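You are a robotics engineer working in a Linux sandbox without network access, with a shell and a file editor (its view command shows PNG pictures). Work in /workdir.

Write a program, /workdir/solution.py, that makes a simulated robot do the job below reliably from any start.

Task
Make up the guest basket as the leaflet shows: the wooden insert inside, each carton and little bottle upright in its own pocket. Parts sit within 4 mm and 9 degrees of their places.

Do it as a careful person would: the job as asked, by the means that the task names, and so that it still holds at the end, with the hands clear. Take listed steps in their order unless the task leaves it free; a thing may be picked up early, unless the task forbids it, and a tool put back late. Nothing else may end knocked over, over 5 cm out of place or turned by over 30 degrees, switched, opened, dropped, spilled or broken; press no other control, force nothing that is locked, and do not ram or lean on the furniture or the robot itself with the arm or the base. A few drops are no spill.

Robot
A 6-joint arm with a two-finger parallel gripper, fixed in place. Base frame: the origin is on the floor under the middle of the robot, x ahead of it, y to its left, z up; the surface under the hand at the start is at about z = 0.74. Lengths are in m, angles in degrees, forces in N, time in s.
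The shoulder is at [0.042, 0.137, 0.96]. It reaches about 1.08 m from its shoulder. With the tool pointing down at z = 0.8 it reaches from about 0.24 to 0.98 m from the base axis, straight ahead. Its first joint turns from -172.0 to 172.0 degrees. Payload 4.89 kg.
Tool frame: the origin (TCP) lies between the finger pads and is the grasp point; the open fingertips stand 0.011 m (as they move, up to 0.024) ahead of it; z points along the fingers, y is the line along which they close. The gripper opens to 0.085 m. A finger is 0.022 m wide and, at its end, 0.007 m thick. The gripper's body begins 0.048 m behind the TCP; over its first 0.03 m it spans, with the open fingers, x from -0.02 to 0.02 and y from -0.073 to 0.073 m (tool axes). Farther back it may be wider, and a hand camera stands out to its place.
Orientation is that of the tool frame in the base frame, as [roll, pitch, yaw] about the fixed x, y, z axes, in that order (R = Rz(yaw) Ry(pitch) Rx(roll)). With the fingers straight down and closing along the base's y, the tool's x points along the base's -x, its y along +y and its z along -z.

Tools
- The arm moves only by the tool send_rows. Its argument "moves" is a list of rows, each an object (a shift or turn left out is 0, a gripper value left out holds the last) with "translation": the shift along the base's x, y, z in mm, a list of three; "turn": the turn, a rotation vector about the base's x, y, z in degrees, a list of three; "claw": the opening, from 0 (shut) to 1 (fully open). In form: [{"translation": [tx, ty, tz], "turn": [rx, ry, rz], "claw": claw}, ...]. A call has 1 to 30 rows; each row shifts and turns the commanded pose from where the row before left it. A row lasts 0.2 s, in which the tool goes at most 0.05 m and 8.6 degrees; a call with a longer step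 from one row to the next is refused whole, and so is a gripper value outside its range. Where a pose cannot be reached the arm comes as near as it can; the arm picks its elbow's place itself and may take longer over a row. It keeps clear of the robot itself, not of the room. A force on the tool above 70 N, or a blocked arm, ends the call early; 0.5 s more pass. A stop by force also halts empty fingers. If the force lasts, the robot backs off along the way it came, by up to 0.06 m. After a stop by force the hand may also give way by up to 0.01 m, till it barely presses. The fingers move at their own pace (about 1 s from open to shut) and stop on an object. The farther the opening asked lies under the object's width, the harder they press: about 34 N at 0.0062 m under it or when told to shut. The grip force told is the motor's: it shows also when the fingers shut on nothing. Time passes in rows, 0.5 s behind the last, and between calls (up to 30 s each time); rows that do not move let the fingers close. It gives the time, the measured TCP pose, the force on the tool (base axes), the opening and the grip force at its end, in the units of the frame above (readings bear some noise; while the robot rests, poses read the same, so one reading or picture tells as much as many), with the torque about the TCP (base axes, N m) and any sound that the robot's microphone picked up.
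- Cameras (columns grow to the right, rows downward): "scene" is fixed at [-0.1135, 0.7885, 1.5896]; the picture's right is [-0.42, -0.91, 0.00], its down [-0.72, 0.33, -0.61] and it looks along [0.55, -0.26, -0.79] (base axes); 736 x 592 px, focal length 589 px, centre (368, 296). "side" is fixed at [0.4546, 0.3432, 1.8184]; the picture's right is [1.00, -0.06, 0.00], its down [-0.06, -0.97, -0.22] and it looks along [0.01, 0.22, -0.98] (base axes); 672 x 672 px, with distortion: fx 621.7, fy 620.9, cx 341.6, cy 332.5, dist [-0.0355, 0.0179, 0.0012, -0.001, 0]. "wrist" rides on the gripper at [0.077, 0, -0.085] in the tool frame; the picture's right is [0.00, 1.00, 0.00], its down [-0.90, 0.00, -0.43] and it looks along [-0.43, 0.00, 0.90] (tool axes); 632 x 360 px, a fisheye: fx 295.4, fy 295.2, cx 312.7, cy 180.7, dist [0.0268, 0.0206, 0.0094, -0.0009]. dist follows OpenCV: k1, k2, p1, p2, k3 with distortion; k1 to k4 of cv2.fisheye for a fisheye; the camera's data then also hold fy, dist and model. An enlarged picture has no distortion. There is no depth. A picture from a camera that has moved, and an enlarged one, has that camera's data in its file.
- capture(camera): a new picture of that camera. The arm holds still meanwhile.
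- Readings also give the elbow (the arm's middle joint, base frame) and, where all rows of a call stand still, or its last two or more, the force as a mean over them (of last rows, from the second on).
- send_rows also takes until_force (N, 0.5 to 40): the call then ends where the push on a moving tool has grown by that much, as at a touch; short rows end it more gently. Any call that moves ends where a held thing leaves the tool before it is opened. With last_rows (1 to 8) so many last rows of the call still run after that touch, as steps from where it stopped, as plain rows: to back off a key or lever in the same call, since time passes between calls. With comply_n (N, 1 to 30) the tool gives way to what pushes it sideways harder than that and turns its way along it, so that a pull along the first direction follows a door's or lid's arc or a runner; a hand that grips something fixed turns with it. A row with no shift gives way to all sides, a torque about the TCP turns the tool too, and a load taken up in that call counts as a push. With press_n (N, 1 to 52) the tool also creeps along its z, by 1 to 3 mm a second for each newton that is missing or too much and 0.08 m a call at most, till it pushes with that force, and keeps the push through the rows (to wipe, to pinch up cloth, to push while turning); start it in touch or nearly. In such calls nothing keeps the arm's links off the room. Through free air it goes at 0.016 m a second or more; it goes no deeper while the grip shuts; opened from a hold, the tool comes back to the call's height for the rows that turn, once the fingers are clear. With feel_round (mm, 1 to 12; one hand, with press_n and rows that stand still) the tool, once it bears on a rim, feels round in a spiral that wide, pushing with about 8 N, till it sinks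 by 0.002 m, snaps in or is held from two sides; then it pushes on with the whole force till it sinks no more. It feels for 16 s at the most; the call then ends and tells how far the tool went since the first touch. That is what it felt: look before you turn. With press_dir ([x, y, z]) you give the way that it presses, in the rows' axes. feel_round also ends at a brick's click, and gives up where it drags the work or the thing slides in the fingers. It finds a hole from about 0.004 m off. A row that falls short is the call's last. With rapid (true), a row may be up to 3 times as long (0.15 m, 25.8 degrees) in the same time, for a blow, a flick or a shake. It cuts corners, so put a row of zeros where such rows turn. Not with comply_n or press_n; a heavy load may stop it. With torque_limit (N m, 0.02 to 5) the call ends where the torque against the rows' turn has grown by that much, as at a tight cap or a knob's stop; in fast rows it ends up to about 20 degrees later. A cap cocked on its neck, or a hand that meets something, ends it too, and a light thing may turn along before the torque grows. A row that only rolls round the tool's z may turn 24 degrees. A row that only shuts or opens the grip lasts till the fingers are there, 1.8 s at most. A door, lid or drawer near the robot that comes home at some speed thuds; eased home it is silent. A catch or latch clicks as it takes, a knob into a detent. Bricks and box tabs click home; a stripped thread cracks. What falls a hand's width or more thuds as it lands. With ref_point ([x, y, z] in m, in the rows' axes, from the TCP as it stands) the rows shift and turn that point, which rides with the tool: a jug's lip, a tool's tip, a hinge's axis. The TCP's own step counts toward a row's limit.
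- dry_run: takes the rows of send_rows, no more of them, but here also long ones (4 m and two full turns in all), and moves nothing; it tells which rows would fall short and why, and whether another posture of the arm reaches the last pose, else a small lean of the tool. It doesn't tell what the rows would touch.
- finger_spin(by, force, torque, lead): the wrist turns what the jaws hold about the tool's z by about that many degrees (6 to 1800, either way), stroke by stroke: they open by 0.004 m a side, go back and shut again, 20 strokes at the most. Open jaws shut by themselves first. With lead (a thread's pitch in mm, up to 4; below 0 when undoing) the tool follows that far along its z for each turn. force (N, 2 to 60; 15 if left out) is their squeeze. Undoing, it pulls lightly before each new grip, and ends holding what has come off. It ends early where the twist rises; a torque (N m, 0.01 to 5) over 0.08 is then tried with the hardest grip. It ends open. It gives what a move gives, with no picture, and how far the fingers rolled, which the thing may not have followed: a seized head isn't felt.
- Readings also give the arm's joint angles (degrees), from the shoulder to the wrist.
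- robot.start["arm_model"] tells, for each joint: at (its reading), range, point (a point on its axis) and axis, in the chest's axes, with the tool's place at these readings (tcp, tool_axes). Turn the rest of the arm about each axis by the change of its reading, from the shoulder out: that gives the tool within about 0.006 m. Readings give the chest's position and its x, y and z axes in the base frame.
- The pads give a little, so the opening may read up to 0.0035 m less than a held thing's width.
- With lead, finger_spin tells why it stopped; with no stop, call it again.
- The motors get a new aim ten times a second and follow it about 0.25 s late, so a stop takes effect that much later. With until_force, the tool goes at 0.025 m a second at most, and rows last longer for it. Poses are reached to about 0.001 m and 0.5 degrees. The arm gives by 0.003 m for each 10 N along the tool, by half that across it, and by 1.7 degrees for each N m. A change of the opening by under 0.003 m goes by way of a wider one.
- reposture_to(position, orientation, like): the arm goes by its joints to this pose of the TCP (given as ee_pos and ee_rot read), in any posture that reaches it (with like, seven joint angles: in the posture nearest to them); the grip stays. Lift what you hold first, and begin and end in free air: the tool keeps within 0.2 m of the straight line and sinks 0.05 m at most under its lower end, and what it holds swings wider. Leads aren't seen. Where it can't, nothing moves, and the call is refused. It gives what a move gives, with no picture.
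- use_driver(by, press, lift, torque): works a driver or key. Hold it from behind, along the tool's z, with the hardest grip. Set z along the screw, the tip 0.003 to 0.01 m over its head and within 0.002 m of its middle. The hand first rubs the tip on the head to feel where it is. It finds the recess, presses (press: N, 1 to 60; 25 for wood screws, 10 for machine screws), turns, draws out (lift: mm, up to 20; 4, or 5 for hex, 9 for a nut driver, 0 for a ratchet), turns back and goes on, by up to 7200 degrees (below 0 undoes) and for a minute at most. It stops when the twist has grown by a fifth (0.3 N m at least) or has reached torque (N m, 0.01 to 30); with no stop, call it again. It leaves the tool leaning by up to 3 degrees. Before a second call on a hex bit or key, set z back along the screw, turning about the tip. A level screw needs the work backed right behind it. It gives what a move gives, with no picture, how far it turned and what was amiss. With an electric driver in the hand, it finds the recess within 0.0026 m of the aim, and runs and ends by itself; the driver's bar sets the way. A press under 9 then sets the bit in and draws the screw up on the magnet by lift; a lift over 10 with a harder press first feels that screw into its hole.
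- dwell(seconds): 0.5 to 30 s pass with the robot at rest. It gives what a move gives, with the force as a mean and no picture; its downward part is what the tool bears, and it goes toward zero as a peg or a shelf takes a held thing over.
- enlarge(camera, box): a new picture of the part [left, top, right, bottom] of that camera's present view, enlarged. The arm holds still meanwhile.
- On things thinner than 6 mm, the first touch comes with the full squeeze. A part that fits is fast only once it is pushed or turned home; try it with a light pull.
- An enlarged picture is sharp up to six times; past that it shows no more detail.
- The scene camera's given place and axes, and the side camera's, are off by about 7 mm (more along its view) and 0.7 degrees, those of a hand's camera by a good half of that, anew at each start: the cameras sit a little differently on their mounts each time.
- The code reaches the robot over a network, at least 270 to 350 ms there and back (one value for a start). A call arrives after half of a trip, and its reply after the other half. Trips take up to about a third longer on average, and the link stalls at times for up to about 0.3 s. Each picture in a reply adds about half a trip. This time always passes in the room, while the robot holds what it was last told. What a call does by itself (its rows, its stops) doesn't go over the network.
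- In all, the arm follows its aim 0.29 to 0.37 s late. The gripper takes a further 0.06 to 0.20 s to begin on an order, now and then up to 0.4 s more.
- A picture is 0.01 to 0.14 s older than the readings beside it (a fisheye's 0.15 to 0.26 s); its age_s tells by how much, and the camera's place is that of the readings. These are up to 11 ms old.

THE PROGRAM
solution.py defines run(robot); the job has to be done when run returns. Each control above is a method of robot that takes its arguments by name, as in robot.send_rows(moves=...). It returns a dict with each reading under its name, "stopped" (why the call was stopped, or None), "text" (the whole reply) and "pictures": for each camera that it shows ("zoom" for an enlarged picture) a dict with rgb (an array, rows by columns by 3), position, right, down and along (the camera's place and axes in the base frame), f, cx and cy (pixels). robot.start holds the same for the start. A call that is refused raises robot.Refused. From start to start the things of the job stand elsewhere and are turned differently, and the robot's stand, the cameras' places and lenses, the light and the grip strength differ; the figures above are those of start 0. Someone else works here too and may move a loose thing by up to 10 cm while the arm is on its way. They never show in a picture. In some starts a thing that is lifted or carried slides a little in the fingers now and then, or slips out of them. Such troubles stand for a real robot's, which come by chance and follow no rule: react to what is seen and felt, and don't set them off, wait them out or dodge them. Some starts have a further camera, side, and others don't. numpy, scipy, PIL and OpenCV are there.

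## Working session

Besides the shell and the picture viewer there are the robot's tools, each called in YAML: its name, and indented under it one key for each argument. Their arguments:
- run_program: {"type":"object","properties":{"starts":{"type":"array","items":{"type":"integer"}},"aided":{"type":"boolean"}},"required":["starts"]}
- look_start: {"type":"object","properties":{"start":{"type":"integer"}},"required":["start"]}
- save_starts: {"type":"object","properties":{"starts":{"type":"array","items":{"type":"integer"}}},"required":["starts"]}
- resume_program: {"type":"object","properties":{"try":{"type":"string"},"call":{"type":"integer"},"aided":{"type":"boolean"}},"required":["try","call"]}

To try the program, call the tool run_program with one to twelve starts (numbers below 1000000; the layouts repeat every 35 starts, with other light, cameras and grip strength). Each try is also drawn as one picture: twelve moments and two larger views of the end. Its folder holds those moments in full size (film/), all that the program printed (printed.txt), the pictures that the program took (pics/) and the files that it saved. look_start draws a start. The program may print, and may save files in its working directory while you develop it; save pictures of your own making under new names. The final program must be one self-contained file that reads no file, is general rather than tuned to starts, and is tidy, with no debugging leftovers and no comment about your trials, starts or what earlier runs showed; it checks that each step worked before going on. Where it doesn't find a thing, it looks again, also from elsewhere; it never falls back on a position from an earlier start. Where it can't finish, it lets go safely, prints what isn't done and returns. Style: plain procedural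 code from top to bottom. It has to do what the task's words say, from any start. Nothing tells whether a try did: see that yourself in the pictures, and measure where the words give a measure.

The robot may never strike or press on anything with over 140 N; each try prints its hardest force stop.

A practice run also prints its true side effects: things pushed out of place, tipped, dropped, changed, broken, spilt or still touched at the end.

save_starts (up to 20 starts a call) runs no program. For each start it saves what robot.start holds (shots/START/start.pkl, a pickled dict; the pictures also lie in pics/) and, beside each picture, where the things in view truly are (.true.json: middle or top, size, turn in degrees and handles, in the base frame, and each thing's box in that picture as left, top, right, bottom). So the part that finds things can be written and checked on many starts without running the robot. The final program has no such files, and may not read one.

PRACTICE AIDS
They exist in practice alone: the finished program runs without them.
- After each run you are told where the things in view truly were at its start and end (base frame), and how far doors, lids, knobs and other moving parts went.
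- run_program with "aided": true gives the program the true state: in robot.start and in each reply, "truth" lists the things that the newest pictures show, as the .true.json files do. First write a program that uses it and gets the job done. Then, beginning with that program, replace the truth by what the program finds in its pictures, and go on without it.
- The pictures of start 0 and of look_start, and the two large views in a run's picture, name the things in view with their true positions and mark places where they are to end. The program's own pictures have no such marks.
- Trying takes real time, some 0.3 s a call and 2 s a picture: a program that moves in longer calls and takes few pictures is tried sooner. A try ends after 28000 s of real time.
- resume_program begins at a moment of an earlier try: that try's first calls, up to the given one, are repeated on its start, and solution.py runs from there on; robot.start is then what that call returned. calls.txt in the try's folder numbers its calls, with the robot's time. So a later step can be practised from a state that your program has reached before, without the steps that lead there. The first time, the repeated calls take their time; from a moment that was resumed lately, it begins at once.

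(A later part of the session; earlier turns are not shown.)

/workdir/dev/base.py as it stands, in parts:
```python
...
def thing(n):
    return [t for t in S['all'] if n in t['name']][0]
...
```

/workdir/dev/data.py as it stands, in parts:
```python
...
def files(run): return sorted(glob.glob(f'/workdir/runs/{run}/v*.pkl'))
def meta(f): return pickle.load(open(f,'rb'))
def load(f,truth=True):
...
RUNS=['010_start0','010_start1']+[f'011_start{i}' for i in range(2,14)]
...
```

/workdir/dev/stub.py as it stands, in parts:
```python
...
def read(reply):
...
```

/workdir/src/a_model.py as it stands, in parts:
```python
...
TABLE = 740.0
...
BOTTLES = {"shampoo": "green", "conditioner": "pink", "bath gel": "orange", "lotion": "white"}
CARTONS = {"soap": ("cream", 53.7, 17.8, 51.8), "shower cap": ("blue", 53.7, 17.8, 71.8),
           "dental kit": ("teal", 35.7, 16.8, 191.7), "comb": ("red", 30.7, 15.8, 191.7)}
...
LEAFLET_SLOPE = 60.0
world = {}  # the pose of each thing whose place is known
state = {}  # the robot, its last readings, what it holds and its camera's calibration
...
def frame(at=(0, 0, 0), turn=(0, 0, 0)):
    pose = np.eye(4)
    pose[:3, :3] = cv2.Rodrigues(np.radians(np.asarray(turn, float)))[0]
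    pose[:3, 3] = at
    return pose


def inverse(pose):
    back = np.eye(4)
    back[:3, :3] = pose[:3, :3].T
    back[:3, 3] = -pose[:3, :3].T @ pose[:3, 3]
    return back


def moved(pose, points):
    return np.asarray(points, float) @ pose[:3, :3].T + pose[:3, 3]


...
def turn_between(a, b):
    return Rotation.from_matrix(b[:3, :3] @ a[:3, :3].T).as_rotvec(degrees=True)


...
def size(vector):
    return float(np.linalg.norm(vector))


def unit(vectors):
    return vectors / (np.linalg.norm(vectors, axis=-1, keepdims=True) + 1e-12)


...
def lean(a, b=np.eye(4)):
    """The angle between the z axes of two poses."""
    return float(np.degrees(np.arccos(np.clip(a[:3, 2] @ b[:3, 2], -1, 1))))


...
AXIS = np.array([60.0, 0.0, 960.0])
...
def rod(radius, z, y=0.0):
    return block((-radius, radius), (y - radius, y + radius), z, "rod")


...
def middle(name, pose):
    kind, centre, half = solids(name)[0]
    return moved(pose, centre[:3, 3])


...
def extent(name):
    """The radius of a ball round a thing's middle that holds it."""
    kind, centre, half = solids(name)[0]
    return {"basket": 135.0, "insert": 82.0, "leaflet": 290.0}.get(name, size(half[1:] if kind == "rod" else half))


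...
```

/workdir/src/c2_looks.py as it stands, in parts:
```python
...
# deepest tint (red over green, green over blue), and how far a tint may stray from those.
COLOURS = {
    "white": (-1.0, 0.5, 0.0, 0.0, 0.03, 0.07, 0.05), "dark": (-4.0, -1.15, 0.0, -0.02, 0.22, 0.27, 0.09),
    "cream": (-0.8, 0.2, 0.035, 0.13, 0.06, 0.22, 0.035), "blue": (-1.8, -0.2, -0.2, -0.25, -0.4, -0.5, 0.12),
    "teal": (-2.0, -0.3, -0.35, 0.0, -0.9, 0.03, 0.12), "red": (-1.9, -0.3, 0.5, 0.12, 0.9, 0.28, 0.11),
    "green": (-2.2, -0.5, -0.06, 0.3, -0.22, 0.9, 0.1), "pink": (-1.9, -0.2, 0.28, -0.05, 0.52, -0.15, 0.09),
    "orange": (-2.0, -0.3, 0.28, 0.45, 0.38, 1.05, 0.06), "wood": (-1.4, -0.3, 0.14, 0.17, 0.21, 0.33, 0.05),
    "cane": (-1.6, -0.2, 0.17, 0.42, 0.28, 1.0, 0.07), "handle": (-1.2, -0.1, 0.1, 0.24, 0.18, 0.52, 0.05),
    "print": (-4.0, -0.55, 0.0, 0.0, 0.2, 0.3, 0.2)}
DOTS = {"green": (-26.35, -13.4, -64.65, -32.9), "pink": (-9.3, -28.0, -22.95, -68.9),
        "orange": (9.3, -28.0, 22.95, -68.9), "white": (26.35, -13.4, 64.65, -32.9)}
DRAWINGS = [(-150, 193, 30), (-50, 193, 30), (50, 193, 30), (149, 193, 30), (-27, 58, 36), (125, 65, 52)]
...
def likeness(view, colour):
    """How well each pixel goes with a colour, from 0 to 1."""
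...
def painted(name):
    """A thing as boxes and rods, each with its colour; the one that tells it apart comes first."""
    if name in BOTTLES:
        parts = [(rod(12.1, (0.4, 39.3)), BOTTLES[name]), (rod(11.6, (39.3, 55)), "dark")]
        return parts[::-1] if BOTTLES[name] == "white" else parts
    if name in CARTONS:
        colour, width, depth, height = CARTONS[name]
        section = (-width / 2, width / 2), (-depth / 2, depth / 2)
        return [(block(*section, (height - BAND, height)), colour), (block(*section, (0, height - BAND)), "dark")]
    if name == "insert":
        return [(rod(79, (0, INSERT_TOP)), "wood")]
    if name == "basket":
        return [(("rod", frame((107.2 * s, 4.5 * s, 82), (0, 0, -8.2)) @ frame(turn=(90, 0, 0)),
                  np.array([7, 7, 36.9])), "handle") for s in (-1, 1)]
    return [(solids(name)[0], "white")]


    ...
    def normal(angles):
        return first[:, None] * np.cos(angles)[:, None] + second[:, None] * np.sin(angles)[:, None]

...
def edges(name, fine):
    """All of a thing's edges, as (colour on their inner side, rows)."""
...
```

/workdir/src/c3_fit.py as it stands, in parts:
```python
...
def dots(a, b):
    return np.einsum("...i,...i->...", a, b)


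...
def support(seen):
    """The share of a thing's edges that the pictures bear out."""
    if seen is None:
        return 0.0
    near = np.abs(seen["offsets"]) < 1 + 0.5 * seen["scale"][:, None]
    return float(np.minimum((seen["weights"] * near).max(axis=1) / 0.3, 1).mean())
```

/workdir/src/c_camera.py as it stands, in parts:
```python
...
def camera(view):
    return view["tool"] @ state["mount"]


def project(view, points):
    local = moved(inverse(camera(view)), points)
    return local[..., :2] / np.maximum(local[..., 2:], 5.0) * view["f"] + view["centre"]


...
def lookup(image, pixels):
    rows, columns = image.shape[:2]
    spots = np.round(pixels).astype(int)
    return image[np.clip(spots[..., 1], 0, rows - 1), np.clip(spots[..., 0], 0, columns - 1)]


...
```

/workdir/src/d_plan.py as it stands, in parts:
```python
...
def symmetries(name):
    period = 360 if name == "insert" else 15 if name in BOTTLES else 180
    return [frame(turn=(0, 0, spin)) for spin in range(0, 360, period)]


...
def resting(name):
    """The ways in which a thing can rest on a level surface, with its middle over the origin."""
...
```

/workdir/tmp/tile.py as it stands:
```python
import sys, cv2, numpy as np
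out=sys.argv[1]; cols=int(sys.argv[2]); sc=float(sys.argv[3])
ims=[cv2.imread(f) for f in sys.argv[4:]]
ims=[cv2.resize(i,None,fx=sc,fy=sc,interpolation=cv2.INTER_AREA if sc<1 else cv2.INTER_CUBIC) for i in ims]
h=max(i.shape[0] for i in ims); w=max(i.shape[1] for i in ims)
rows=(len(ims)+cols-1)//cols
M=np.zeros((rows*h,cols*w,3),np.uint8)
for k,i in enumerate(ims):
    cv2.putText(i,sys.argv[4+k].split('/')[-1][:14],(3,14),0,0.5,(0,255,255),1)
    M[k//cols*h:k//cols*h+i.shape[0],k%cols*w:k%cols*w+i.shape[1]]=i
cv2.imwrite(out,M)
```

```bash
cd /workdir; for r in runs/010_start* runs/011_start*; do echo == $r; grep -E "MOVED|STOP" $r/printed.txt | cut -c1-150 | head -9; done
```

```text
== runs/010_start0
[ 78.4] STOP stopped in row 17: the force on the tool changed by as much as was asked; the commanded pose now lies on the row's line, as far along as 
[115.4] STOP stopped in row 13: the force on the tool changed by as much as was asked; the commanded pose now lies on the row's line, as far along as 
[158.0] STOP stopped in row 13: the force on the tool changed by as much as was asked; the commanded pose now lies on the row's line, as far along as 
[201.8] STOP stopped in row 13: the force on the tool changed by as much as was asked; the commanded pose now lies on the row's line, as far along as 
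[240.4] STOP stopped in row 6: the force on the tool changed by as much as was asked; the commanded pose now lies on the row's line, as far along as t
[255.9] STOP stopped in row 13: the force on the tool changed by as much as was asked; the commanded pose now lies on the row's line, as far along as 
[302.0] STOP stopped in row 13: the force on the tool changed by as much as was asked; the commanded pose now lies on the row's line, as far along as 
[347.4] STOP stopped in row 13: the force on the tool changed by as much as was asked; the commanded pose now lies on the row's line, as far along as 
[389.4] STOP stopped in row 13: the force on the tool changed by as much as was asked; the commanded pose now lies on the row's line, as far along as 
== runs/010_start1
[ 73.0] STOP stopped in row 17: the force on the tool changed by as much as was asked; the commanded pose now lies on the row's line, as far along as 
[116.4] STOP stopped in row 13: the force on the tool changed by as much as was asked; the commanded pose now lies on the row's line, as far along as 
[153.7] STOP stopped in row 13: the force on the tool changed by as much as was asked; the commanded pose now lies on the row's line, as far along as 
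[198.3] STOP stopped in row 12: the force on the tool changed by as much as was asked; the commanded pose now lies on the row's line, as far along as 
[239.4] STOP stopped in row 12: the force on the tool changed by as much as was asked; the commanded pose now lies on the row's line, as far along as 
[330.1] STOP stopped in row 12: the force on the tool changed by as much as was asked; the commanded pose now lies on the row's line, as far along as 
[371.6] STOP stopped in row 13: the force on the tool changed by as much as was asked; the commanded pose now lies on the row's line, as far along as 
[466.2] STOP stopped in row 6: the force on the tool changed by as much as was asked; the commanded pose now lies on the row's line, as far along as t
[482.7] STOP stopped in row 13: the force on the tool changed by as much as was asked; the commanded pose now lies on the row's line, as far along as 
== runs/011_start10
[ 69.4] STOP stopped in row 12: the held thing left the tool; the commanded pose is now the measured one [ 0.8 -0.5  1.2]
[150.9] STOP stopped in row 8: the held thing left the tool; the commanded pose is now the measured one [ 1.5 -0.3  0.9]
[150.9] !! MOVED lotion [-34.  23. -15.] tilt 90 hand at [ 73.9 -42.6 135.9]
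[312.6] STOP stopped in row 10: the held thing left the tool; the commanded pose is now the measured one [ 0.8 -0.8  0.9]
[534.7] STOP stopped in row 8: the held thing left the tool; the commanded pose is now the measured one [-0.3 -0.8  0.3]
[605.9] !! MOVED comb [-3. -3.  0.] tilt 0 hand at [ 20.5 -12.6 128.7]
== runs/011_start11
[190.8] STOP stopped in row 10: the held thing left the tool; the commanded pose is now the measured one [ 0.8 -0.9  0. ]
[280.6] !! MOVED bath gel [-4.  4.  0.] tilt 180 hand at [ 20.2 -25.2  13.3]
[307.7] !! MOVED bath gel [-5.  6.  0.] tilt 180 hand at [ 20.8 -23.8  13.7]
[335.2] !! MOVED bath gel [-3.  7.  0.] tilt 180 hand at [ 17.8 -27.   12.8]
[362.6] !! MOVED bath gel [-2.  7.  0.] tilt 180 hand at [ 13.6 -29.   13.8]
[387.0] !! MOVED bath gel [0. 6. 0.] tilt 180 hand at [ 11.2 -30.2  13.2]
[412.5] STOP stopped in row 13: the held thing left the tool; the commanded pose is now the measured one [ 0.1 -0.1  2.1]
[456.3] !! MOVED lotion [-3. -5.  0.] tilt 180 hand at [23.9 20.3 12.8]
[480.8] !! MOVED lotion [-4. -4.  0.] tilt 180 hand at [23.7 22.5 12.7]
== runs/011_start12
[505.3] !! MOVED comb [2. 3. 0.] tilt 0 hand at [ 11.4 -20.2 158. ]
== runs/011_start13
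[405.7] !! MOVED comb [ 61. -69.   0.] tilt 90 hand at [-39.4  74.8  49.1]
[469.0] !! MOVED comb [-3.  2.  0.] tilt 0 hand at [ -5.9 -19.7 132.3]
== runs/011_start2
[450.3] !! MOVED comb [-3.  2. -1.] tilt 1 hand at [ -9.7 -19.2 123.5]
== runs/011_start3
[454.9] !! MOVED comb [-4.  2. -1.] tilt 0 hand at [ -3.2 -22.6 170.7]
== runs/011_start4
[430.0] !! MOVED comb [-3.  3. -1.] tilt 0 hand at [ -9.3 -20.4 125. ]
== runs/011_start5
[ 48.6] STOP stopped in row 25: the held thing left the tool; the commanded pose is now the measured one [ 0.4 -0.5 -0.1]
[ 48.6] !! MOVED basket [ 0. -4.  0.] tilt 0 hand at [-13.   59.2 137.9]
[ 76.1] !! MOVED basket [ -5. -18.   0.] tilt 0 hand at [ -3.7 181.3  36.4]
[ 76.1] !! MOVED insert [ -4.  -3. -12.] tilt 25 hand at [-1.7  8.3  6.4]
[ 83.1] !! MOVED basket [ 0. -3.  0.] tilt 0 hand at [  1.1 200.7  26.3]
[161.7] !! MOVED basket [ 0. -4.  0.] tilt 0 hand at [-54.4 161.3  47.7]
[161.7] !! MOVED insert [ -5.  -9. -29.] tilt 0 hand at [-48.4 -27.7  29.7]
[286.2] !! MOVED conditioner [3. 0. 0.] tilt 0 hand at [61.  23.  34.5]
[448.8] STOP stopped in row 13: the held thing left the tool; the commanded pose is now the measured one [-0.5  0.2 -0.6]
== runs/011_start6
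[480.0] !! MOVED comb [-3.  3.  0.] tilt 0 hand at [ -9.4 -18.  131.7]
== runs/011_start7
[475.8] !! MOVED comb [-3.  2. -1.] tilt 0 hand at [-10.5 -18.6 157.5]
== runs/011_start8
[422.8] !! MOVED comb [-85. -44.   0.] tilt 90 hand at [-45.   36.   50.4]
[490.0] !! MOVED comb [-4.  2. -1.] tilt 0 hand at [ -4.9 -19.7 125. ]
== runs/011_start9
[446.9] !! MOVED comb [-2.  2. -1.] tilt 1 hand at [ -9.  -18.3 157.2]
```

```bash
cd /workdir; grep -E "MOVED|left the tool|SLID" runs/010_start*/printed.txt runs/011_start*/printed.txt | grep -vE "MOVED comb \[ ?-?[0-4]\. +-?[0-4]\. +-?[01]\.\]" | grep -v "tilt 180" | sed 's/runs.0..._*//; s/printed.txt://' | cut -c1-140; grep -h "seen" runs/010_start*/printed.txt | head
```

```text
start10/[ 69.4] STOP stopped in row 12: the held thing left the tool; the commanded pose is now the measured one [ 0.8 -0.5  1.2]
start10/[150.9] STOP stopped in row 8: the held thing left the tool; the commanded pose is now the measured one [ 1.5 -0.3  0.9]
start10/[150.9] !! MOVED lotion [-34.  23. -15.] tilt 90 hand at [ 73.9 -42.6 135.9]
start10/[312.6] STOP stopped in row 10: the held thing left the tool; the commanded pose is now the measured one [ 0.8 -0.8  0.9]
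start10/[534.7] STOP stopped in row 8: the held thing left the tool; the commanded pose is now the measured one [-0.3 -0.8  0.3]
start10/[537.8] !! SLID comb [137.7 261.3  71.1] tilt 90 vs 77.47 opening 0.0
start11/[ 78.2] !! SLID insert [-1.   0.1  1.5] tilt 1 vs 0.1 opening 18.5
start11/[ 84.1] !! SLID insert [ 2.1 -0.1  0.2] tilt 0 vs 0.0 opening 18.5
start11/[120.7] !! SLID shampoo [-0.1 -0.3  2. ] tilt 0 vs 0.2 opening 23.2
start11/[190.8] STOP stopped in row 10: the held thing left the tool; the commanded pose is now the measured one [ 0.8 -0.9  0. ]
start11/[412.5] STOP stopped in row 13: the held thing left the tool; the commanded pose is now the measured one [ 0.1 -0.1  2.1]
start11/stopped in row 13: the held thing left the tool; the commanded pose is now the measured one
start11/[677.4] !! MOVED basket [5. 4. 0.] tilt 0 hand at [-25.9 -14.3  41.3]
start11/[677.4] !! MOVED insert [5. 4. 0.] tilt 0 hand at [-24.9 -12.3  47.3]
start11/[677.4] !! MOVED shampoo [3. 4. 0.] tilt 0 hand at [-11.9  38.7  49.3]
start11/[677.4] !! MOVED conditioner [4. 3. 0.] tilt 0 hand at [-50.9  31.7  49.3]
start11/[693.4] !! MOVED basket [4. 5. 0.] tilt 0 hand at [-26.2 -12.4  44.2]
start11/[693.4] !! MOVED insert [4. 4. 0.] tilt 0 hand at [-25.2 -11.4  50.2]
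start11/[693.4] !! MOVED shampoo [4. 5. 0.] tilt 0 hand at [-10.2  40.6  52.2]
start11/[693.4] !! MOVED conditioner [3. 4. 0.] tilt 0 hand at [-50.2  33.6  52.2]
start11/[703.9] !! SLID soap [-4.9  0.2 23.9] tilt 27 vs 0.1 opening 18.1
start11/[706.2] !! MOVED insert [2. 3. 0.] tilt 0 hand at [-30.7 -14.4 113.5]
start11/[706.2] !! MOVED shampoo [1. 3. 0.] tilt 0 hand at [-15.7  36.6 115.5]
start11/[711.7] !! MOVED basket [9. 8. 0.] tilt 0 hand at [-27.1 -12.6  66.5]
start11/[711.7] !! MOVED insert [9. 8. 0.] tilt 0 hand at [-28.1 -13.6  72.5]
start11/[711.7] !! SLID soap [-5.4  0.4 -0.4] tilt 38 vs 0.3 opening 18.1
start11/[711.7] !! MOVED shampoo [8. 8. 0.] tilt 0 hand at [-12.1  37.4  74.5]
start11/[711.7] !! MOVED conditioner [8. 7. 0.] tilt 0 hand at [-51.1  32.4  74.5]
start11/[839.0] !! MOVED insert [-3. -2.  0.] tilt 0 hand at [ 20.7  38.1 141.3]
start11/[842.3] !! MOVED basket [-9. -8.  0.] tilt 0 hand at [20.2 36.  64. ]
start11/[842.3] !! MOVED insert [-9. -8.  0.] tilt 0 hand at [22.2 37.  70. ]
start11/[842.3] !! MOVED soap [-9. -9.  0.] tilt 28 hand at [59.2 58.  63. ]
start11/[842.3] !! SLID shower cap [ 2.3 -0.3 -2.3] tilt 46 vs 0.0 opening 18.1
start11/[842.3] !! MOVED shampoo [-8. -9.  0.] tilt 0 hand at [38.2 87.  72. ]
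start11/[842.3] !! MOVED conditioner [-8. -7.  0.] tilt 0 hand at [-0.8 83.  72. ]
start11/[858.7] !! MOVED basket [-7. -7.  0.] tilt 0 hand at [20.3 40.1 62.6]
start11/[858.7] !! MOVED insert [-7. -7.  0.] tilt 0 hand at [22.3 41.1 68.6]
start11/[858.7] !! MOVED soap [-6. -8.  0.] tilt 28 hand at [59.3 63.1 61.6]
start11/[858.7] !! MOVED shampoo [-5. -7.  0.] tilt 0 hand at [37.3 92.1 70.6]
start11/[858.7] !! MOVED conditioner [-5. -6.  0.] tilt 0 hand at [-1.7 86.1 70.6]
start11/[959.6] !! SLID comb [1.3 0.6 1.5] tilt 4 vs 3.69 opening 31.0
start11/[962.7] !! SLID comb [ 3.7 -0.8  2.5] tilt 4 vs 3.69 opening 31.0
start13/[405.7] !! MOVED comb [ 61. -69.   0.] tilt 90 hand at [-39.4  74.8  49.1]
start5/[ 48.6] STOP stopped in row 25: the held thing left the tool; the commanded pose is now the measured one [ 0.4 -0.5 -0.1]
start5/[ 48.6] !! MOVED basket [ 0. -4.  0.] tilt 0 hand at [-13.   59.2 137.9]
start5/[ 76.1] !! MOVED basket [ -5. -18.   0.] tilt 0 hand at [ -3.7 181.3  36.4]
start5/[ 76.1] !! MOVED insert [ -4.  -3. -12.] tilt 25 hand at [-1.7  8.3  6.4]
start5/[ 83.1] !! MOVED basket [ 0. -3.  0.] tilt 0 hand at [  1.1 200.7  26.3]
start5/[161.7] !! MOVED basket [ 0. -4.  0.] tilt 0 hand at [-54.4 161.3  47.7]
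start5/[161.7] !! MOVED insert [ -5.  -9. -29.] tilt 0 hand at [-48.4 -27.7  29.7]
start5/[286.2] !! MOVED conditioner [3. 0. 0.] tilt 0 hand at [61.  23.  34.5]
start5/[448.8] STOP stopped in row 13: the held thing left the tool; the commanded pose is now the measured one [-0.5  0.2 -0.6]
start5/stopped in row 13: the held thing left the tool; the commanded pose is now the measured one
start5/[451.9] !! SLID comb [203.5 126.8  90.8] tilt 90 vs 77.91 opening 0.0
start5/[536.3] STOP stopped in row 10: the held thing left the tool; the commanded pose is now the measured one [-1.4  3.6 -0.5]
start5/[540.5] !! SLID comb [-393.6   83.9   46.8] tilt 90 vs 63.21 opening 0.0
start5/[597.1] !! MOVED dental kit [ 0. -3.  0.] tilt 2 hand at [-39.8 -65.3 148.4]
start8/[ 83.6] !! SLID insert [ 1.6 -0.6 -0.8] tilt 0 vs 0.32 opening 18.8
start8/[397.5] !! SLID dental kit [2.5 0.2 2.6] tilt 0 vs 0.28 opening 35.8
start8/[422.8] !! MOVED comb [-85. -44.   0.] tilt 90 hand at [-45.   36.   50.4]
[ 39.8]   seen insert moved [-26.  48.   0.] tilt 0 yaw 169.0 z [0.74, 0.806]
[ 42.3]   seen insert  [0. 0. 0.] tilt 0 yaw 169.0 z [0.74, 0.806]
[ 66.0]   seen basket  [0. 0. 0.] tilt 0 yaw 42.0 z [0.74, 0.829]
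[ 83.9]   seen insert  [-0.1  0.8 -0. ] tilt 0 yaw 42.0 z [0.745, 0.811]
[ 87.2]   seen shampoo  [0. 0. 0.] tilt 0 yaw 72.0 z [0.74, 0.795]
[103.3]   seen insert  [0. 0. 0.] tilt 0 yaw 42.0 z [0.745, 0.811]
[120.8]   seen shampoo  [-0.1  0.6  0. ] tilt 0 yaw 57.0 z [0.749, 0.804]
[124.4]   seen conditioner  [0. 0. 0.] tilt 0 yaw 102.0 z [0.74, 0.795]
[146.2]   seen insert  [0. 0. 0.] tilt 0 yaw 42.0 z [0.745, 0.811]
[163.5]   seen conditioner  [-1.3 -0.6  0. ] tilt 0 yaw 71.0 z [0.749, 0.804]
```

```bash
cd /workdir; export OMP_NUM_THREADS=1 OPENBLAS_NUM_THREADS=1
python3 - <<'E'
s=open('src/c2_looks.py').read()
a=s.index('COLOURS = {'); b=s.index('DOTS = ')
s=s[:a]+'''COLOURS = {
    "white": (-1.0, 0.5, 0.0, 0.0, 0.04, 0.09, 0.05), "cream": (-0.7, 0.2, 0.035, 0.13, 0.06, 0.22, 0.035),
    "dark": (-4.0, -1.15, 0.0, -0.02, 0.24, 0.31, 0.09), "black": (-4.0, -0.9, 0.0, -0.02, 0.07, 0.1, 0.07),
    "blue": (-1.8, -0.2, -0.2, -0.25, -0.4, -0.5, 0.12), "teal": (-2.0, -0.3, -0.35, 0.0, -0.9, 0.03, 0.12),
    "red": (-1.9, -0.3, 0.55, 0.12, 0.9, 0.28, 0.1), "green": (-2.4, -0.5, -0.09, 0.35, -0.16, 1.2, 0.12),
    "pink": (-2.1, -0.2, 0.3, -0.08, 0.6, -0.09, 0.1), "orange": (-2.2, -0.3, 0.3, 0.5, 0.44, 1.4, 0.06),
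    "wood": (-1.4, -0.3, 0.15, 0.17, 0.21, 0.33, 0.05), "cane": (-1.6, -0.2, 0.17, 0.42, 0.28, 1.0, 0.07),
    "handle": (-1.2, -0.1, 0.12, 0.32, 0.18, 0.52, 0.05), "print": (-4.0, -0.55, 0.0, 0.0, 0.2, 0.3, 0.2)}
'''+s[b:]
s=s.replace('(rod(11.6, (39.3, 55)), "dark")','(rod(11.6, (39.3, 55)), "black")')
open('src/c2_looks.py','w').write(s)
E
cat > src/c4_find.py <<'E'


# ---------------------------------------------------------------- finding things

def scores(name, poses, views):
    """How well the colours in the pictures go with each of many poses of a thing."""
    inset, total = 3.0 * max(1, extent(name) / 100), 0
    for colour, rows in edges(name, False):
        points, face, beyond, outward, _ = rows.astype(np.float32).transpose(1, 0, 2)
        gain = count = 0
        for view in views:
            local = (inverse(camera(view)) @ poses).astype(np.float32)
            eyes = -np.einsum("nij,ni->nj", local[:, :3, :3], local[:, :3, 3])
            owner, row = np.nonzero((eyes @ face.T > dots(points, face)) & (eyes @ beyond.T <= dots(points, beyond)))
            places = (local[:, :3, :3] @ points.T + local[:, :3, 3:])[owner, :, row]
            across = (local[:, :3, :3] @ outward.T)[owner, :, row]
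            across -= places * (dots(across, places) / dots(places, places))[:, None]
            inner, outer = (pixels_of(view, places + side * unit(across)) for side in (-inset, inset))
            shown = lookup(view["clear"], inner) * (places[:, 2] > 20)
            match = lookup(likeness(view, colour), inner) * (1 - 0.6 * lookup(likeness(view, colour), outer))
            gain += np.bincount(owner, shown * match, len(poses))
            count += np.bincount(owner, shown, len(poses))
        total += np.sqrt(gain / (count + 8) + 0.02)
    return (total / len(edges(name, False))) ** 2


def frames(shifts, turns):
    poses = np.tile(np.eye(4), (len(shifts), 1, 1))
    poses[:, :3, :3] = Rotation.from_rotvec(turns, degrees=True).as_matrix()
    poses[:, :3, 3] = shifts
    return poses


def climb(name, poses, views, spread, pivots=None):
    """Improve each pose by trying others near it. Gives them best first."""
    random = np.random.default_rng(0)
    if pivots is None:
        pivots = np.array([frame(middle(name, pose)) for pose in poses])
    for scale in np.geomspace(1, 0.25, 7):
        steps = random.normal(size=(10 * np.count_nonzero(spread), 6)) * spread * scale
        steps[0] = 0
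        tried = pivots[:, None] @ frames(steps[:, :3], steps[:, 3:]) @ (np.linalg.inv(pivots) @ poses)[:, None]
        marks = scores(name, tried.reshape(-1, 4, 4), views).reshape(len(poses), -1)
        poses = tried[np.arange(len(poses)), marks.argmax(axis=1)]
    return poses[np.argsort(-marks.max(axis=1))]


def landmark(name):
    """The patch by which a thing is spotted: its colour, its middle and its radius."""
    if name == "basket":
        return "cane", np.array([0, 0, 25.0]), 100.0
    if name == "leaflet":
        return "print", moved(frame(turn=(LEAFLET_SLOPE, 0, 0)), (*DRAWINGS[-1][:2], 0)), DRAWINGS[-1][2]
    (_, centre, half), colour = painted(name)[0]
    return colour, centre[:3, 3], np.sort(half)[1:].mean()


def spots(name, view):
    """The directions in which a picture shows patches like a thing's landmark."""
    colour, _, radius = landmark(name)
    eye = camera(view)
    radius *= view["f"] * max(0.5, -eye[2, 2]) / max(80, eye[2, 3] - TABLE - 30)
    shrink = max(1, radius / 5)
    image = likeness(view, colour).astype(np.float32) * view["clear"]
    image = cv2.resize(image, None, fx=1 / shrink, fy=1 / shrink, interpolation=cv2.INTER_AREA)
    near, far = (cv2.GaussianBlur(image, (0, 0), part * radius / shrink) for part in (0.5, 1.5))
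    blobs = near - 0.8 * far
    rows, columns = np.nonzero((blobs >= cv2.dilate(blobs, np.ones((5, 5)))) & (blobs > 0.08))
    best = np.argsort(-blobs[rows, columns])[:12 if colour in ("black", "print") else 5]
    pixels = (np.c_[columns, rows][best] + 0.5) * shrink - 0.5
    return np.c_[(pixels - view["centre"]) / view["f"], np.ones(len(best))] @ eye[:3, :3].T


def alike(name, a, b, within):
    """Whether two poses have a thing look the same, to within so many mm."""
    reach = min(extent(name), 60)
    if name in BOTTLES:
        turn = lean(a, b)
    else:
        turn = min(size(turn_between(a @ spin, b)) for spin in symmetries(name))
    return size(middle(name, a) - middle(name, b)) < within and np.radians(turn) * reach < 1.5 * within


def distinct(name, poses, count, within):
    chosen = []
    for pose in poses[:40 * count]:
        if len(chosen) < count and not any(alike(name, pose, other, within) for other in chosen):
            chosen.append(pose)
    return np.array(chosen)


def guesses(name, views, stances):
    """Poses that put a thing's landmark on a like patch in a picture, in each of the stances."""
    marks = stances[:, :3, :3] @ landmark(name)[1] + stances[:, :3, 3]
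    found = [np.zeros((0, 4, 4))]
    for view in views:
        eye = camera(view)[:3, 3]
        for ray in spots(name, view):
            poses = stances.copy()
            poses[:, :3, 3] += eye + ray * ((marks[:, 2] - eye[2]) / min(ray[2], -1e-3))[:, None] - marks
            found.append(poses[np.hypot(poses[:, 0, 3] - AXIS[0], poses[:, 1, 3]) < 1400])
    return np.vstack(found)


def level_stances(name):
    """The ways in which a thing can stand or lie on the table."""
    stances = []
    for rest in resting(name):
        period = 1 if name in BOTTLES and abs(rest[2, 2]) > 0.5 else 360
        stances += [frame((0, 0, TABLE), (0, 0, spin)) @ rest for spin in range(0, period, 10 if extent(name) > 60 else 20)]
    return np.array(stances)


def candidates(name, views, stances, spread):
    """The poses that go best with the pictures: (support, colour score, pose), best first."""
    poses = guesses(name, views, stances)
    if not len(poses):
        return []
    marks = np.concatenate([scores(name, poses[k:k + 1000], views) for k in range(0, len(poses), 1000)])
    rough = max(5, extent(name) / 8)
    poses = climb(name, distinct(name, poses[np.argsort(-marks)], 12, rough), views, np.array(spread) * (rough, rough, rough, 8, 8, 8))
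    found = []
    for pose in distinct(name, poses, 4, rough):
        pose, seen = fit(name, pose, views, frame(middle(name, pose)), np.array(spread) * 5, reach=rough * 0.6)
        found.append((support(seen), scores(name, pose[None], views)[0], pose))
    return sorted(found, key=lambda item: -item[0] - item[1])
E
python3 - <<'E'
s=open('/workdir/src/c_camera.py').read()
s=s.replace('''def project(view, points):
    local = moved(inverse(camera(view)), points)
    return local[..., :2] / np.maximum(local[..., 2:], 5.0) * view["f"] + view["centre"]
''','''def pixels_of(view, local):
    return local[..., :2] / np.maximum(local[..., 2:], 5.0) * view["f"] + view["centre"]


def project(view, points):
    return pixels_of(view, moved(inverse(camera(view)), points))
''')
open('/workdir/src/c_camera.py','w').write(s)
s=open('/workdir/src/d_plan.py').read()
s=s.replace('period = 360 if name == "insert" else','period = 360 if name in ("insert", "leaflet") else')
open('/workdir/src/d_plan.py','w').write(s)
E
cat > tmp/find1.py <<'E'
exec(open('dev/data.py').read())
M=pickle.load(open('tmp/mounts.pkl','rb'))
LEVEL=(1,1,0,0,0,1)
for run in [RUNS[int(a)] for a in sys.argv[1:]]:
    state['mount']=M[run]
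    V=[load(f,False) for f in files(run)[:6]]; world.clear()
    T={}
    for v in V: T.update(v['d']['true'])
    W=meta(files(run)[7])['world']
    if 'leaflet' in W: T['leaflet']=W['leaflet']
    print('==',run)
    for n in ['leaflet','basket','insert']+list(CARTONS)[::-1]+list(BOTTLES):
        t0=time.time(); C=candidates(n,V,level_stances(n),LEVEL)
        o=''
        for s,c,p in C:
            e='?' if n not in T else '%.1f/%.0f'%(size(middle(n,p)-middle(n,T[n])), lean(p,T[n]) if n in BOTTLES else min(size(turn_between(p@q,T[n])) for q in symmetries(n)))
            o+='  | %.2f %.2f %s'%(s,c,e)
        print('%-12s %.1fs'%(n,time.time()-t0),o)
        if C: world[n]=C[0][2]
E
(timeout 550 python3 -u tmp/find1.py 0 1 2 > tmp/o1.txt 2>&1 & timeout 550 python3 -u tmp/find1.py 3 4 5 > tmp/o2.txt 2>&1; wait); cat tmp/o1.txt tmp/o2.txt
```

```text
== 010_start0
leaflet      0.9s   | 0.93 0.64 ?  | 0.62 0.53 ?  | 0.24 0.47 ?  | 0.22 0.40 ?
basket       0.6s   | 0.90 0.88 0.5/0  | 0.64 0.57 0.5/10  | 0.61 0.38 0.5/54  | 0.57 0.39 0.4/67
insert       1.1s   | 0.82 0.77 0.6/0  | 0.58 0.13 0.5/82  | 0.51 0.15 0.6/126  | 0.17 0.20 38.3/30
comb         0.7s   | 0.97 0.84 0.5/0  | 0.56 0.57 8.7/90  | 0.37 0.39 182.7/177  | 0.25 0.27 181.3/180
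dental kit   0.6s   | 0.93 0.87 0.2/0  | 0.50 0.59 9.8/90  | 0.25 0.31 182.6/160  | 0.19 0.30 65.4/99
shower cap   0.4s   | 0.96 0.81 0.7/1  | 0.36 0.20 12.4/93
soap         0.4s   | 0.94 0.82 0.9/0  | 0.46 0.38 1.4/90  | 0.31 0.25 24.1/90  | 0.01 0.31 457.0/100
shampoo      0.3s   | 0.90 0.68 0.9/0  | 0.30 0.33 15.7/90  | 0.30 0.24 20.7/90  | 0.26 0.21 20.9/90
conditioner  0.3s   | 0.87 0.65 0.4/0  | 0.35 0.37 16.0/90  | 0.31 0.30 16.1/90  | 0.30 0.23 19.2/90
bath gel     0.3s   | 0.85 0.60 1.0/0  | 0.66 0.26 461.8/90  | 0.43 0.33 21.7/90  | 0.32 0.32 16.0/90
lotion       0.3s   | 0.78 0.58 1.1/0  | 0.42 0.47 825.7/0  | 0.35 0.34 32.8/90  | 0.19 0.47 40.1/90
== 010_start1
leaflet      0.8s   | 0.93 0.61 ?  | 0.71 0.47 ?  | 0.48 0.46 ?  | 0.08 0.46 ?
basket       0.7s   | 0.87 0.85 0.2/1  | 0.60 0.38 0.3/78  | 0.23 0.19 74.3/72  | 0.22 0.19 36.6/48
insert       1.0s   | 0.92 0.84 0.3/0  | 0.21 0.12 208.6/103  | 0.12 0.18 347.3/3  | 0.14 0.10 24.2/5
comb         0.6s   | 0.98 0.84 0.3/0  | 0.70 0.65 7.5/90  | 0.46 0.54 9.0/90  | 0.40 0.36 182.8/172
dental kit   0.4s   | 0.99 0.81 0.7/0  | 0.63 0.60 13.8/90  | 0.60 0.62 11.7/90  | 0.27 0.29 117.8/105
shower cap   0.4s   | 0.96 0.83 0.3/1  | 0.36 0.40 35.1/94  | 0.16 0.25 40.4/92
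soap         0.5s   | 0.93 0.85 0.5/0  | 0.51 0.37 1.3/90  | 0.36 0.32 17.8/90  | 0.22 0.30 23.0/106
shampoo      0.3s   | 0.84 0.68 1.1/0  | 0.27 0.31 18.2/90  | 0.27 0.30 16.1/90  | 0.00 0.27 574.9/0
conditioner  0.2s   | 0.89 0.60 0.8/0  | 0.27 0.27 15.5/90  | 0.00 0.25 523.8/90  | 0.00 0.24 531.2/90
bath gel     0.4s   | 0.79 0.64 0.6/0  | 0.60 0.33 255.8/90  | 0.55 0.30 241.1/90  | 0.62 0.22 225.4/90
lotion       0.3s   | 0.83 0.58 0.6/0  | 0.38 0.50 44.2/90  | 0.38 0.50 44.5/90  | 0.28 0.47 39.5/90
== 011_start2
leaflet      0.9s   | 0.80 0.66 ?  | 0.65 0.52 ?  | 0.49 0.52 ?  | 0.21 0.41 ?
basket       0.8s   | 0.86 0.86 0.9/0  | 0.59 0.41 1.0/73  | 0.60 0.35 0.9/57  | 0.58 0.36 1.0/64
insert       1.2s   | 0.90 0.80 0.7/0  | 0.24 0.15 341.4/32  | 0.15 0.16 51.9/128  | 0.17 0.08 266.6/154
comb         0.6s   | 0.98 0.86 0.7/0  | 0.71 0.65 7.6/90  | 0.71 0.64 7.6/90  | 0.30 0.40 181.8/177
dental kit   0.5s   | 0.94 0.85 0.9/0  | 0.64 0.60 12.7/90  | 0.49 0.61 10.9/90  | 0.20 0.44 19.7/91
shower cap   0.5s   | 0.91 0.82 0.9/1  | 0.90 0.82 0.9/1  | 0.29 0.36 20.5/115  | 0.23 0.34 17.0/115
soap         0.5s   | 0.91 0.71 0.2/0  | 0.46 0.32 1.1/90  | 0.19 0.32 34.4/100  | 0.14 0.29 18.4/115
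shampoo      0.3s   | 0.91 0.60 0.8/0  | 0.47 0.42 15.8/90  | 0.52 0.27 7.8/180  | 0.00 0.29 498.2/0
conditioner  0.2s   | 0.89 0.70 1.0/0  | 0.49 0.46 22.9/90  | 0.50 0.45 22.0/90  | 0.41 0.26 16.1/90
bath gel     0.4s   | 0.63 0.30 156.0/90  | 0.48 0.31 170.2/90  | 0.53 0.25 160.5/90  | 0.48 0.27 183.2/90
lotion       0.3s   | 0.25 0.51 117.8/90  | 0.23 0.53 130.0/90  | 0.15 0.52 142.5/90  | 0.15 0.49 120.0/90
== 011_start3
Traceback (most recent call last):
  File "/workdir/tmp/find1.py", line 13, in <module>
    t0=time.time(); C=candidates(n,V,level_stances(n),LEVEL)
                      ~~~~~~~~~~^^^^^^^^^^^^^^^^^^^^^^^^^^^^
  File "c4_find", line 125, in candidates
  File "c4_find", line 21, in scores
numpy._core._exceptions._UFuncOutputCastingError: Cannot cast ufunc 'add' output from dtype('float64') to dtype('int64') with casting rule 'same_kind'
```

```bash
cd /workdir; export OMP_NUM_THREADS=1 OPENBLAS_NUM_THREADS=1
sed -i 's/        gain = count = 0/        gain, count = np.zeros((2, len(poses)))/' src/c4_find.py
(timeout 550 python3 -u tmp/find1.py 3 4 5 6 7 8 > tmp/o1.txt 2>&1 & timeout 550 python3 -u tmp/find1.py 9 10 11 12 13 > tmp/o2.txt 2>&1; wait); cat tmp/o1.txt tmp/o2.txt | cut -c1-70;  python3 tmp/tile.py tmp/b.jpg 3 0.8 runs/011_start2/v00[0-5].png
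```

```text
== 011_start3
leaflet      1.0s   | 0.75 0.62 ?  | 0.46 0.49 ?  | 0.37 0.43 ?  | 0.0
basket       0.7s   | 0.64 0.84 1.0/0  | 0.47 0.36 1.1/39  | 0.47 0.35
insert       0.8s   | 0.60 0.68 0.4/0  | 0.45 0.27 0.6/8  | 0.17 0.15 
comb         0.6s   | 0.68 0.74 1.1/1  | 0.68 0.74 1.2/1  | 0.68 0.74 
dental kit   0.5s   | 0.81 0.78 1.4/0  | 0.54 0.61 13.8/90  | 0.51 0.6
shower cap   0.4s   | 0.56 0.45 1.1/2  | 0.18 0.35 36.3/117  | 0.10 0.
soap         0.5s   | 0.69 0.80 2.2/1  | 0.34 0.34 21.1/91
shampoo      0.3s   | 0.72 0.41 2.3/0  | 0.45 0.22 2.0/180  | 0.00 0.2
conditioner  0.3s   | 0.62 0.65 0.2/0  | 0.32 0.38 15.5/90  | 0.21 0.2
bath gel     0.3s   | 0.58 0.62 0.8/0  | 0.51 0.29 270.9/90  | 0.30 0.
lotion       0.4s   | 0.51 0.56 2.9/0  | 0.25 0.47 708.1/90  | 0.22 0.
== 011_start4
leaflet      0.8s   | 0.95 0.63 4.1/0  | 0.61 0.46 106.9/0  | 0.50 0.4
basket       0.6s   | 0.90 0.87 0.6/0  | 0.58 0.38 0.5/57  | 0.56 0.35
insert       1.0s   | 0.83 0.67 0.5/1  | 0.25 0.14 307.1/38  | 0.16 0.
comb         0.6s   | 0.99 0.86 1.0/0  | 0.99 0.86 1.0/0  | 0.81 0.59 
dental kit   0.5s   | 0.97 0.81 0.4/0  | 0.33 0.61 9.5/90  | 0.35 0.36
shower cap   0.5s   | 0.91 0.85 0.4/0  | 0.34 0.33 27.5/90
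soap         0.5s   | 0.85 0.72 1.3/0  | 0.50 0.38 2.1/90  | 0.17 0.29
shampoo      0.4s   | 0.92 0.63 0.4/0  | 0.41 0.35 22.2/90  | 0.38 0.3
conditioner  0.3s   | 0.84 0.72 1.1/0  | 0.31 0.31 15.7/90  | 0.23 0.3
bath gel     0.3s   | 0.85 0.62 0.9/0  | 0.48 0.33 365.6/90  | 0.44 0.
lotion       0.4s   | 0.73 0.58 0.3/0  | 0.33 0.42 427.8/90  | 0.28 0.
== 011_start5
leaflet      0.9s   | 0.88 0.63 7.4/0  | 0.62 0.48 105.2/0  | 0.45 0.4
basket       0.7s   | 0.83 0.85 2.5/0  | 0.56 0.42 2.7/20  | 0.57 0.35
insert       0.8s   | 0.87 0.72 3.5/1  | 0.58 0.14 3.5/125  | 0.59 0.0
comb         0.6s   | 0.93 0.79 3.0/0  | 0.59 0.68 9.8/90  | 0.26 0.42
dental kit   0.6s   | 0.92 0.83 1.8/0  | 0.39 0.61 10.7/90  | 0.26 0.4
shower cap   0.4s   | 0.87 0.80 3.1/1  | 0.28 0.35 37.3/91  | 0.22 0.3
soap         0.4s   | 0.64 0.59 2.0/0  | 0.64 0.59 1.9/0  | 0.34 0.32 
shampoo      0.3s   | 0.79 0.65 2.1/0  | 0.31 0.37 25.8/90  | 0.28 0.3
conditioner  0.3s   | 0.77 0.67 2.4/0  | 0.30 0.36 17.5/90  | 0.30 0.3
bath gel     0.4s   | 0.43 0.36 348.7/90  | 0.42 0.36 358.1/90  | 0.39
lotion       0.4s   | 0.62 0.55 2.4/0  | 0.25 0.43 20.7/90  | 0.18 0.4
== 011_start6
leaflet      0.9s   | 0.86 0.63 5.7/0  | 0.67 0.47 109.2/0  | 0.41 0.5
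basket       0.8s   | 0.84 0.90 0.4/0  | 0.58 0.36 0.2/69  | 0.55 0.36
insert       0.9s   | 0.89 0.81 0.2/0  | 0.63 0.11 0.3/82  | 0.58 0.11
comb         0.6s   | 0.97 0.84 0.8/0  | 0.97 0.84 0.8/0  | 0.80 0.60 
dental kit   0.6s   | 0.92 0.86 0.6/0  | 0.92 0.86 0.6/0  | 0.92 0.86 
shower cap   0.4s   | 0.87 0.73 0.7/0  | 0.87 0.73 0.7/0
soap         0.4s   | 0.78 0.54 0.5/0  | 0.37 0.32 30.7/120  | 0.26 0.
shampoo      0.3s   | 0.88 0.59 0.5/0  | 0.52 0.44 16.1/90  | 0.56 0.2
conditioner  0.2s   | 0.83 0.64 0.5/0  | 0.43 0.45 15.4/90  | 0.43 0.4
bath gel     0.3s   | 0.75 0.53 0.6/0  | 0.45 0.30 271.1/90  | 0.45 0.
lotion       0.3s   | 0.63 0.59 2.9/0  | 0.13 0.55 498.8/90  | 0.12 0.
== 011_start7
leaflet      0.9s   | 0.83 0.62 ?  | 0.44 0.46 ?  | 0.17 0.40 ?  | 0.1
basket       0.7s   | 0.77 0.85 0.6/0  | 0.57 0.39 0.7/79  | 0.55 0.37
insert       0.9s   | 0.82 0.79 1.2/1  | 0.55 0.09 1.0/44  | 0.50 0.09
comb         0.6s   | 0.91 0.76 1.3/0  | 0.55 0.65 9.5/90  | 0.44 0.56
dental kit   0.4s   | 0.81 0.82 0.4/0  | 0.64 0.59 11.7/90  | 0.29 0.2
shower cap   0.6s   | 0.82 0.66 1.2/1  | 0.82 0.66 1.2/1  | 0.46 0.34 
soap         0.4s   | 0.20 0.29 34.3/109  | 0.17 0.31 37.6/101  | 0.20
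shampoo      0.3s   | 0.64 0.56 1.9/0  | 0.26 0.30 16.9/90  | 0.23 0.2
conditioner  0.2s   | 0.52 0.56 1.6/0  | 0.26 0.27 16.1/90  | 0.00 0.3
bath gel     0.4s   | 0.55 0.28 171.6/90  | 0.52 0.28 171.6/90  | 0.50
lotion       0.3s   | 0.59 0.55 0.5/0  | 0.33 0.49 50.0/90  | 0.31 0.4
== 011_start8
leaflet      0.9s   | 0.92 0.62 ?  | 0.62 0.45 ?  | 0.44 0.49 ?  | 0.2
basket       0.7s   | 0.89 0.89 0.8/0  | 0.26 0.23 40.8/21  | 0.22 0.2
insert       0.9s   | 0.92 0.80 0.7/0  | 0.59 0.16 0.8/103  | 0.62 0.1
comb         0.6s   | 0.97 0.85 1.2/0  | 0.97 0.85 1.2/0  | 0.60 0.65 
dental kit   0.5s   | 0.82 0.78 0.2/0  | 0.55 0.56 13.4/90  | 0.48 0.4
shower cap   0.4s   | 0.90 0.85 1.6/0  | 0.19 0.26 30.0/92
soap         0.5s   | 0.89 0.69 1.3/1  | 0.48 0.36 2.0/90  | 0.24 0.30
shampoo      0.3s   | 0.82 0.56 0.3/0  | 0.43 0.20 3.9/180  | 0.00 0.2
conditioner  0.2s   | 0.86 0.63 1.0/0  | 0.47 0.46 15.6/90  | 0.53 0.2
bath gel     0.4s   | 0.56 0.31 195.9/90  | 0.57 0.29 210.4/90  | 0.48
lotion       0.3s   | 0.16 0.55 93.0/90  | 0.15 0.55 114.9/90  | 0.16 
== 011_start9
leaflet      1.0s   | 0.84 0.60 6.7/0  | 0.54 0.48 112.3/0  | 0.51 0.4
basket       0.7s   | 0.82 0.89 0.2/1  | 0.58 0.42 0.3/87  | 0.58 0.39
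insert       1.0s   | 0.86 0.80 1.3/0  | 0.58 0.10 1.6/81  | 0.57 0.09
comb         0.6s   | 0.94 0.78 0.5/1  | 0.41 0.61 7.6/90  | 0.33 0.45
dental kit   0.5s   | 0.85 0.85 1.0/1  | 0.61 0.64 11.9/90  | 0.61 0.6
shower cap   0.5s   | 0.83 0.76 1.0/1  | 0.43 0.39 14.6/90  | 0.25 0.2
soap         0.4s   | 0.82 0.49 0.7/0  | 0.81 0.48 0.7/0  | 0.21 0.38 
shampoo      0.3s   | 0.83 0.68 1.5/0  | 0.29 0.34 15.5/90  | 0.34 0.2
conditioner  0.3s   | 0.80 0.66 1.8/0  | 0.35 0.40 23.3/90  | 0.33 0.3
bath gel     0.3s   | 0.77 0.56 1.9/0  | 0.49 0.35 22.3/90  | 0.38 0.2
lotion       0.3s   | 0.70 0.51 0.8/0  | 0.38 0.48 531.9/90  | 0.33 0.
== 011_start10
leaflet      0.9s   | 0.86 0.62 2.8/0  | 0.59 0.50 115.0/0  | 0.59 0.4
basket       0.6s   | 0.88 0.88 0.9/0  | 0.61 0.39 1.0/81  | 0.61 0.37
insert       1.0s   | 0.92 0.78 0.5/1  | 0.58 0.14 0.4/104  | 0.19 0.1
comb         0.7s   | 0.97 0.81 0.5/1  | 0.97 0.81 0.5/1  | 0.63 0.64 
dental kit   0.6s   | 0.92 0.80 0.6/0  | 0.56 0.61 13.2/90  | 0.58 0.5
shower cap   0.6s   | 0.96 0.85 0.6/0  | 0.46 0.45 18.7/1  | 0.25 0.34
soap         0.7s   | 0.79 0.66 0.6/0  | 0.47 0.41 1.7/90  | 0.36 0.45
shampoo      0.3s   | 0.84 0.63 1.1/0  | 0.31 0.27 16.8/90  | 0.00 0.2
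conditioner  0.2s   | 0.86 0.70 0.1/0  | 0.30 0.38 16.0/90  | 0.31 0.3
bath gel     0.3s   | 0.90 0.65 1.2/0  | 0.55 0.28 406.0/90  | 0.41 0.
lotion       0.3s   | 0.82 0.52 0.3/0  | 0.21 0.44 195.0/90  | 0.08 0.
== 011_start11
leaflet      0.8s   | 0.85 0.62 3.2/0  | 0.56 0.46 110.9/0  | 0.54 0.4
basket       0.6s   | 0.84 0.86 0.4/0  | 0.84 0.86 0.4/0  | 0.56 0.38 
insert       1.2s   | 0.87 0.82 0.9/0  | 0.19 0.21 44.4/99  | 0.21 0.1
comb         0.6s   | 0.97 0.80 0.5/0  | 0.97 0.80 0.5/0  | 0.41 0.61 
dental kit   0.5s   | 0.86 0.78 0.7/0  | 0.54 0.62 13.6/90  | 0.49 0.5
shower cap   0.4s   | 0.96 0.83 1.4/0  | 0.43 0.47 4.0/48  | 0.35 0.39
soap         0.4s   | 0.97 0.84 0.6/0  | 0.97 0.84 0.6/0  | 0.42 0.41 
shampoo      0.4s   | 0.81 0.64 1.0/0  | 0.26 0.32 16.3/90  | 0.25 0.3
conditioner  0.4s   | 0.83 0.69 0.1/0  | 0.36 0.36 15.9/90  | 0.30 0.3
bath gel     0.3s   | 0.77 0.54 0.2/0  | 0.52 0.30 251.6/90  | 0.47 0.
lotion       0.4s   | 0.71 0.57 0.9/0  | 0.40 0.50 43.9/90  | 0.35 0.5
== 011_start12
leaflet      0.9s   | 0.80 0.62 2.3/1  | 0.51 0.47 112.3/2  | 0.27 0.4
basket       0.7s   | 0.86 0.91 0.7/0  | 0.55 0.37 0.7/41  | 0.13 0.15
insert       1.1s   | 0.86 0.78 0.5/0  | 0.57 0.11 0.5/81  | 0.19 0.13
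comb         0.6s   | 0.95 0.81 0.3/0  | 0.95 0.81 0.3/0  | 0.61 0.68 
dental kit   0.6s   | 0.96 0.88 0.6/0  | 0.44 0.57 10.5/90  | 0.30 0.4
shower cap   0.4s   | 0.91 0.63 0.8/0  | 0.15 0.23 34.3/97  | 0.16 0.1
soap         0.5s   | 0.77 0.61 0.5/0  | 0.43 0.37 1.0/90  | 0.34 0.35
shampoo      0.3s   | 0.85 0.61 0.7/0  | 0.49 0.27 4.6/180  | 0.33 0.3
conditioner  0.2s   | 0.89 0.50 1.0/0  | 0.22 0.26 20.2/90  | 0.00 0.2
bath gel     0.4s   | 0.49 0.32 234.0/90  | 0.42 0.34 235.4/90  | 0.42
lotion       0.3s   | 0.55 0.56 264.6/90  | 0.41 0.56 262.2/90  | 0.40
== 011_start13
leaflet      0.9s   | 0.77 0.61 5.3/0  | 0.47 0.48 113.4/0  | 0.48 0.4
basket       0.7s   | 0.81 0.88 0.6/0  | 0.54 0.39 0.4/38  | 0.52 0.36
insert       1.0s   | 0.86 0.74 1.3/0  | 0.60 0.14 1.3/81  | 0.22 0.15
comb         0.7s   | 0.98 0.85 0.7/0  | 0.98 0.85 0.7/0  | 0.71 0.59 
dental kit   0.5s   | 0.80 0.76 0.4/1  | 0.79 0.76 0.4/1  | 0.56 0.55 
shower cap   0.4s   | 0.92 0.82 1.1/1
soap         0.4s   | 0.89 0.69 0.3/0  | 0.53 0.45 1.3/90  | 0.00 0.33
shampoo      0.3s   | 0.83 0.60 2.0/0  | 0.45 0.37 23.8/90  | 0.39 0.3
conditioner  0.2s   | 0.82 0.64 0.5/0  | 0.39 0.40 15.5/90  | 0.42 0.3
bath gel     0.4s   | 0.81 0.54 1.2/0  | 0.66 0.34 410.4/90  | 0.68 0.
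lotion       0.3s   | 0.09 0.57 229.9/90  | 0.13 0.50 186.7/90  | 0.07
```

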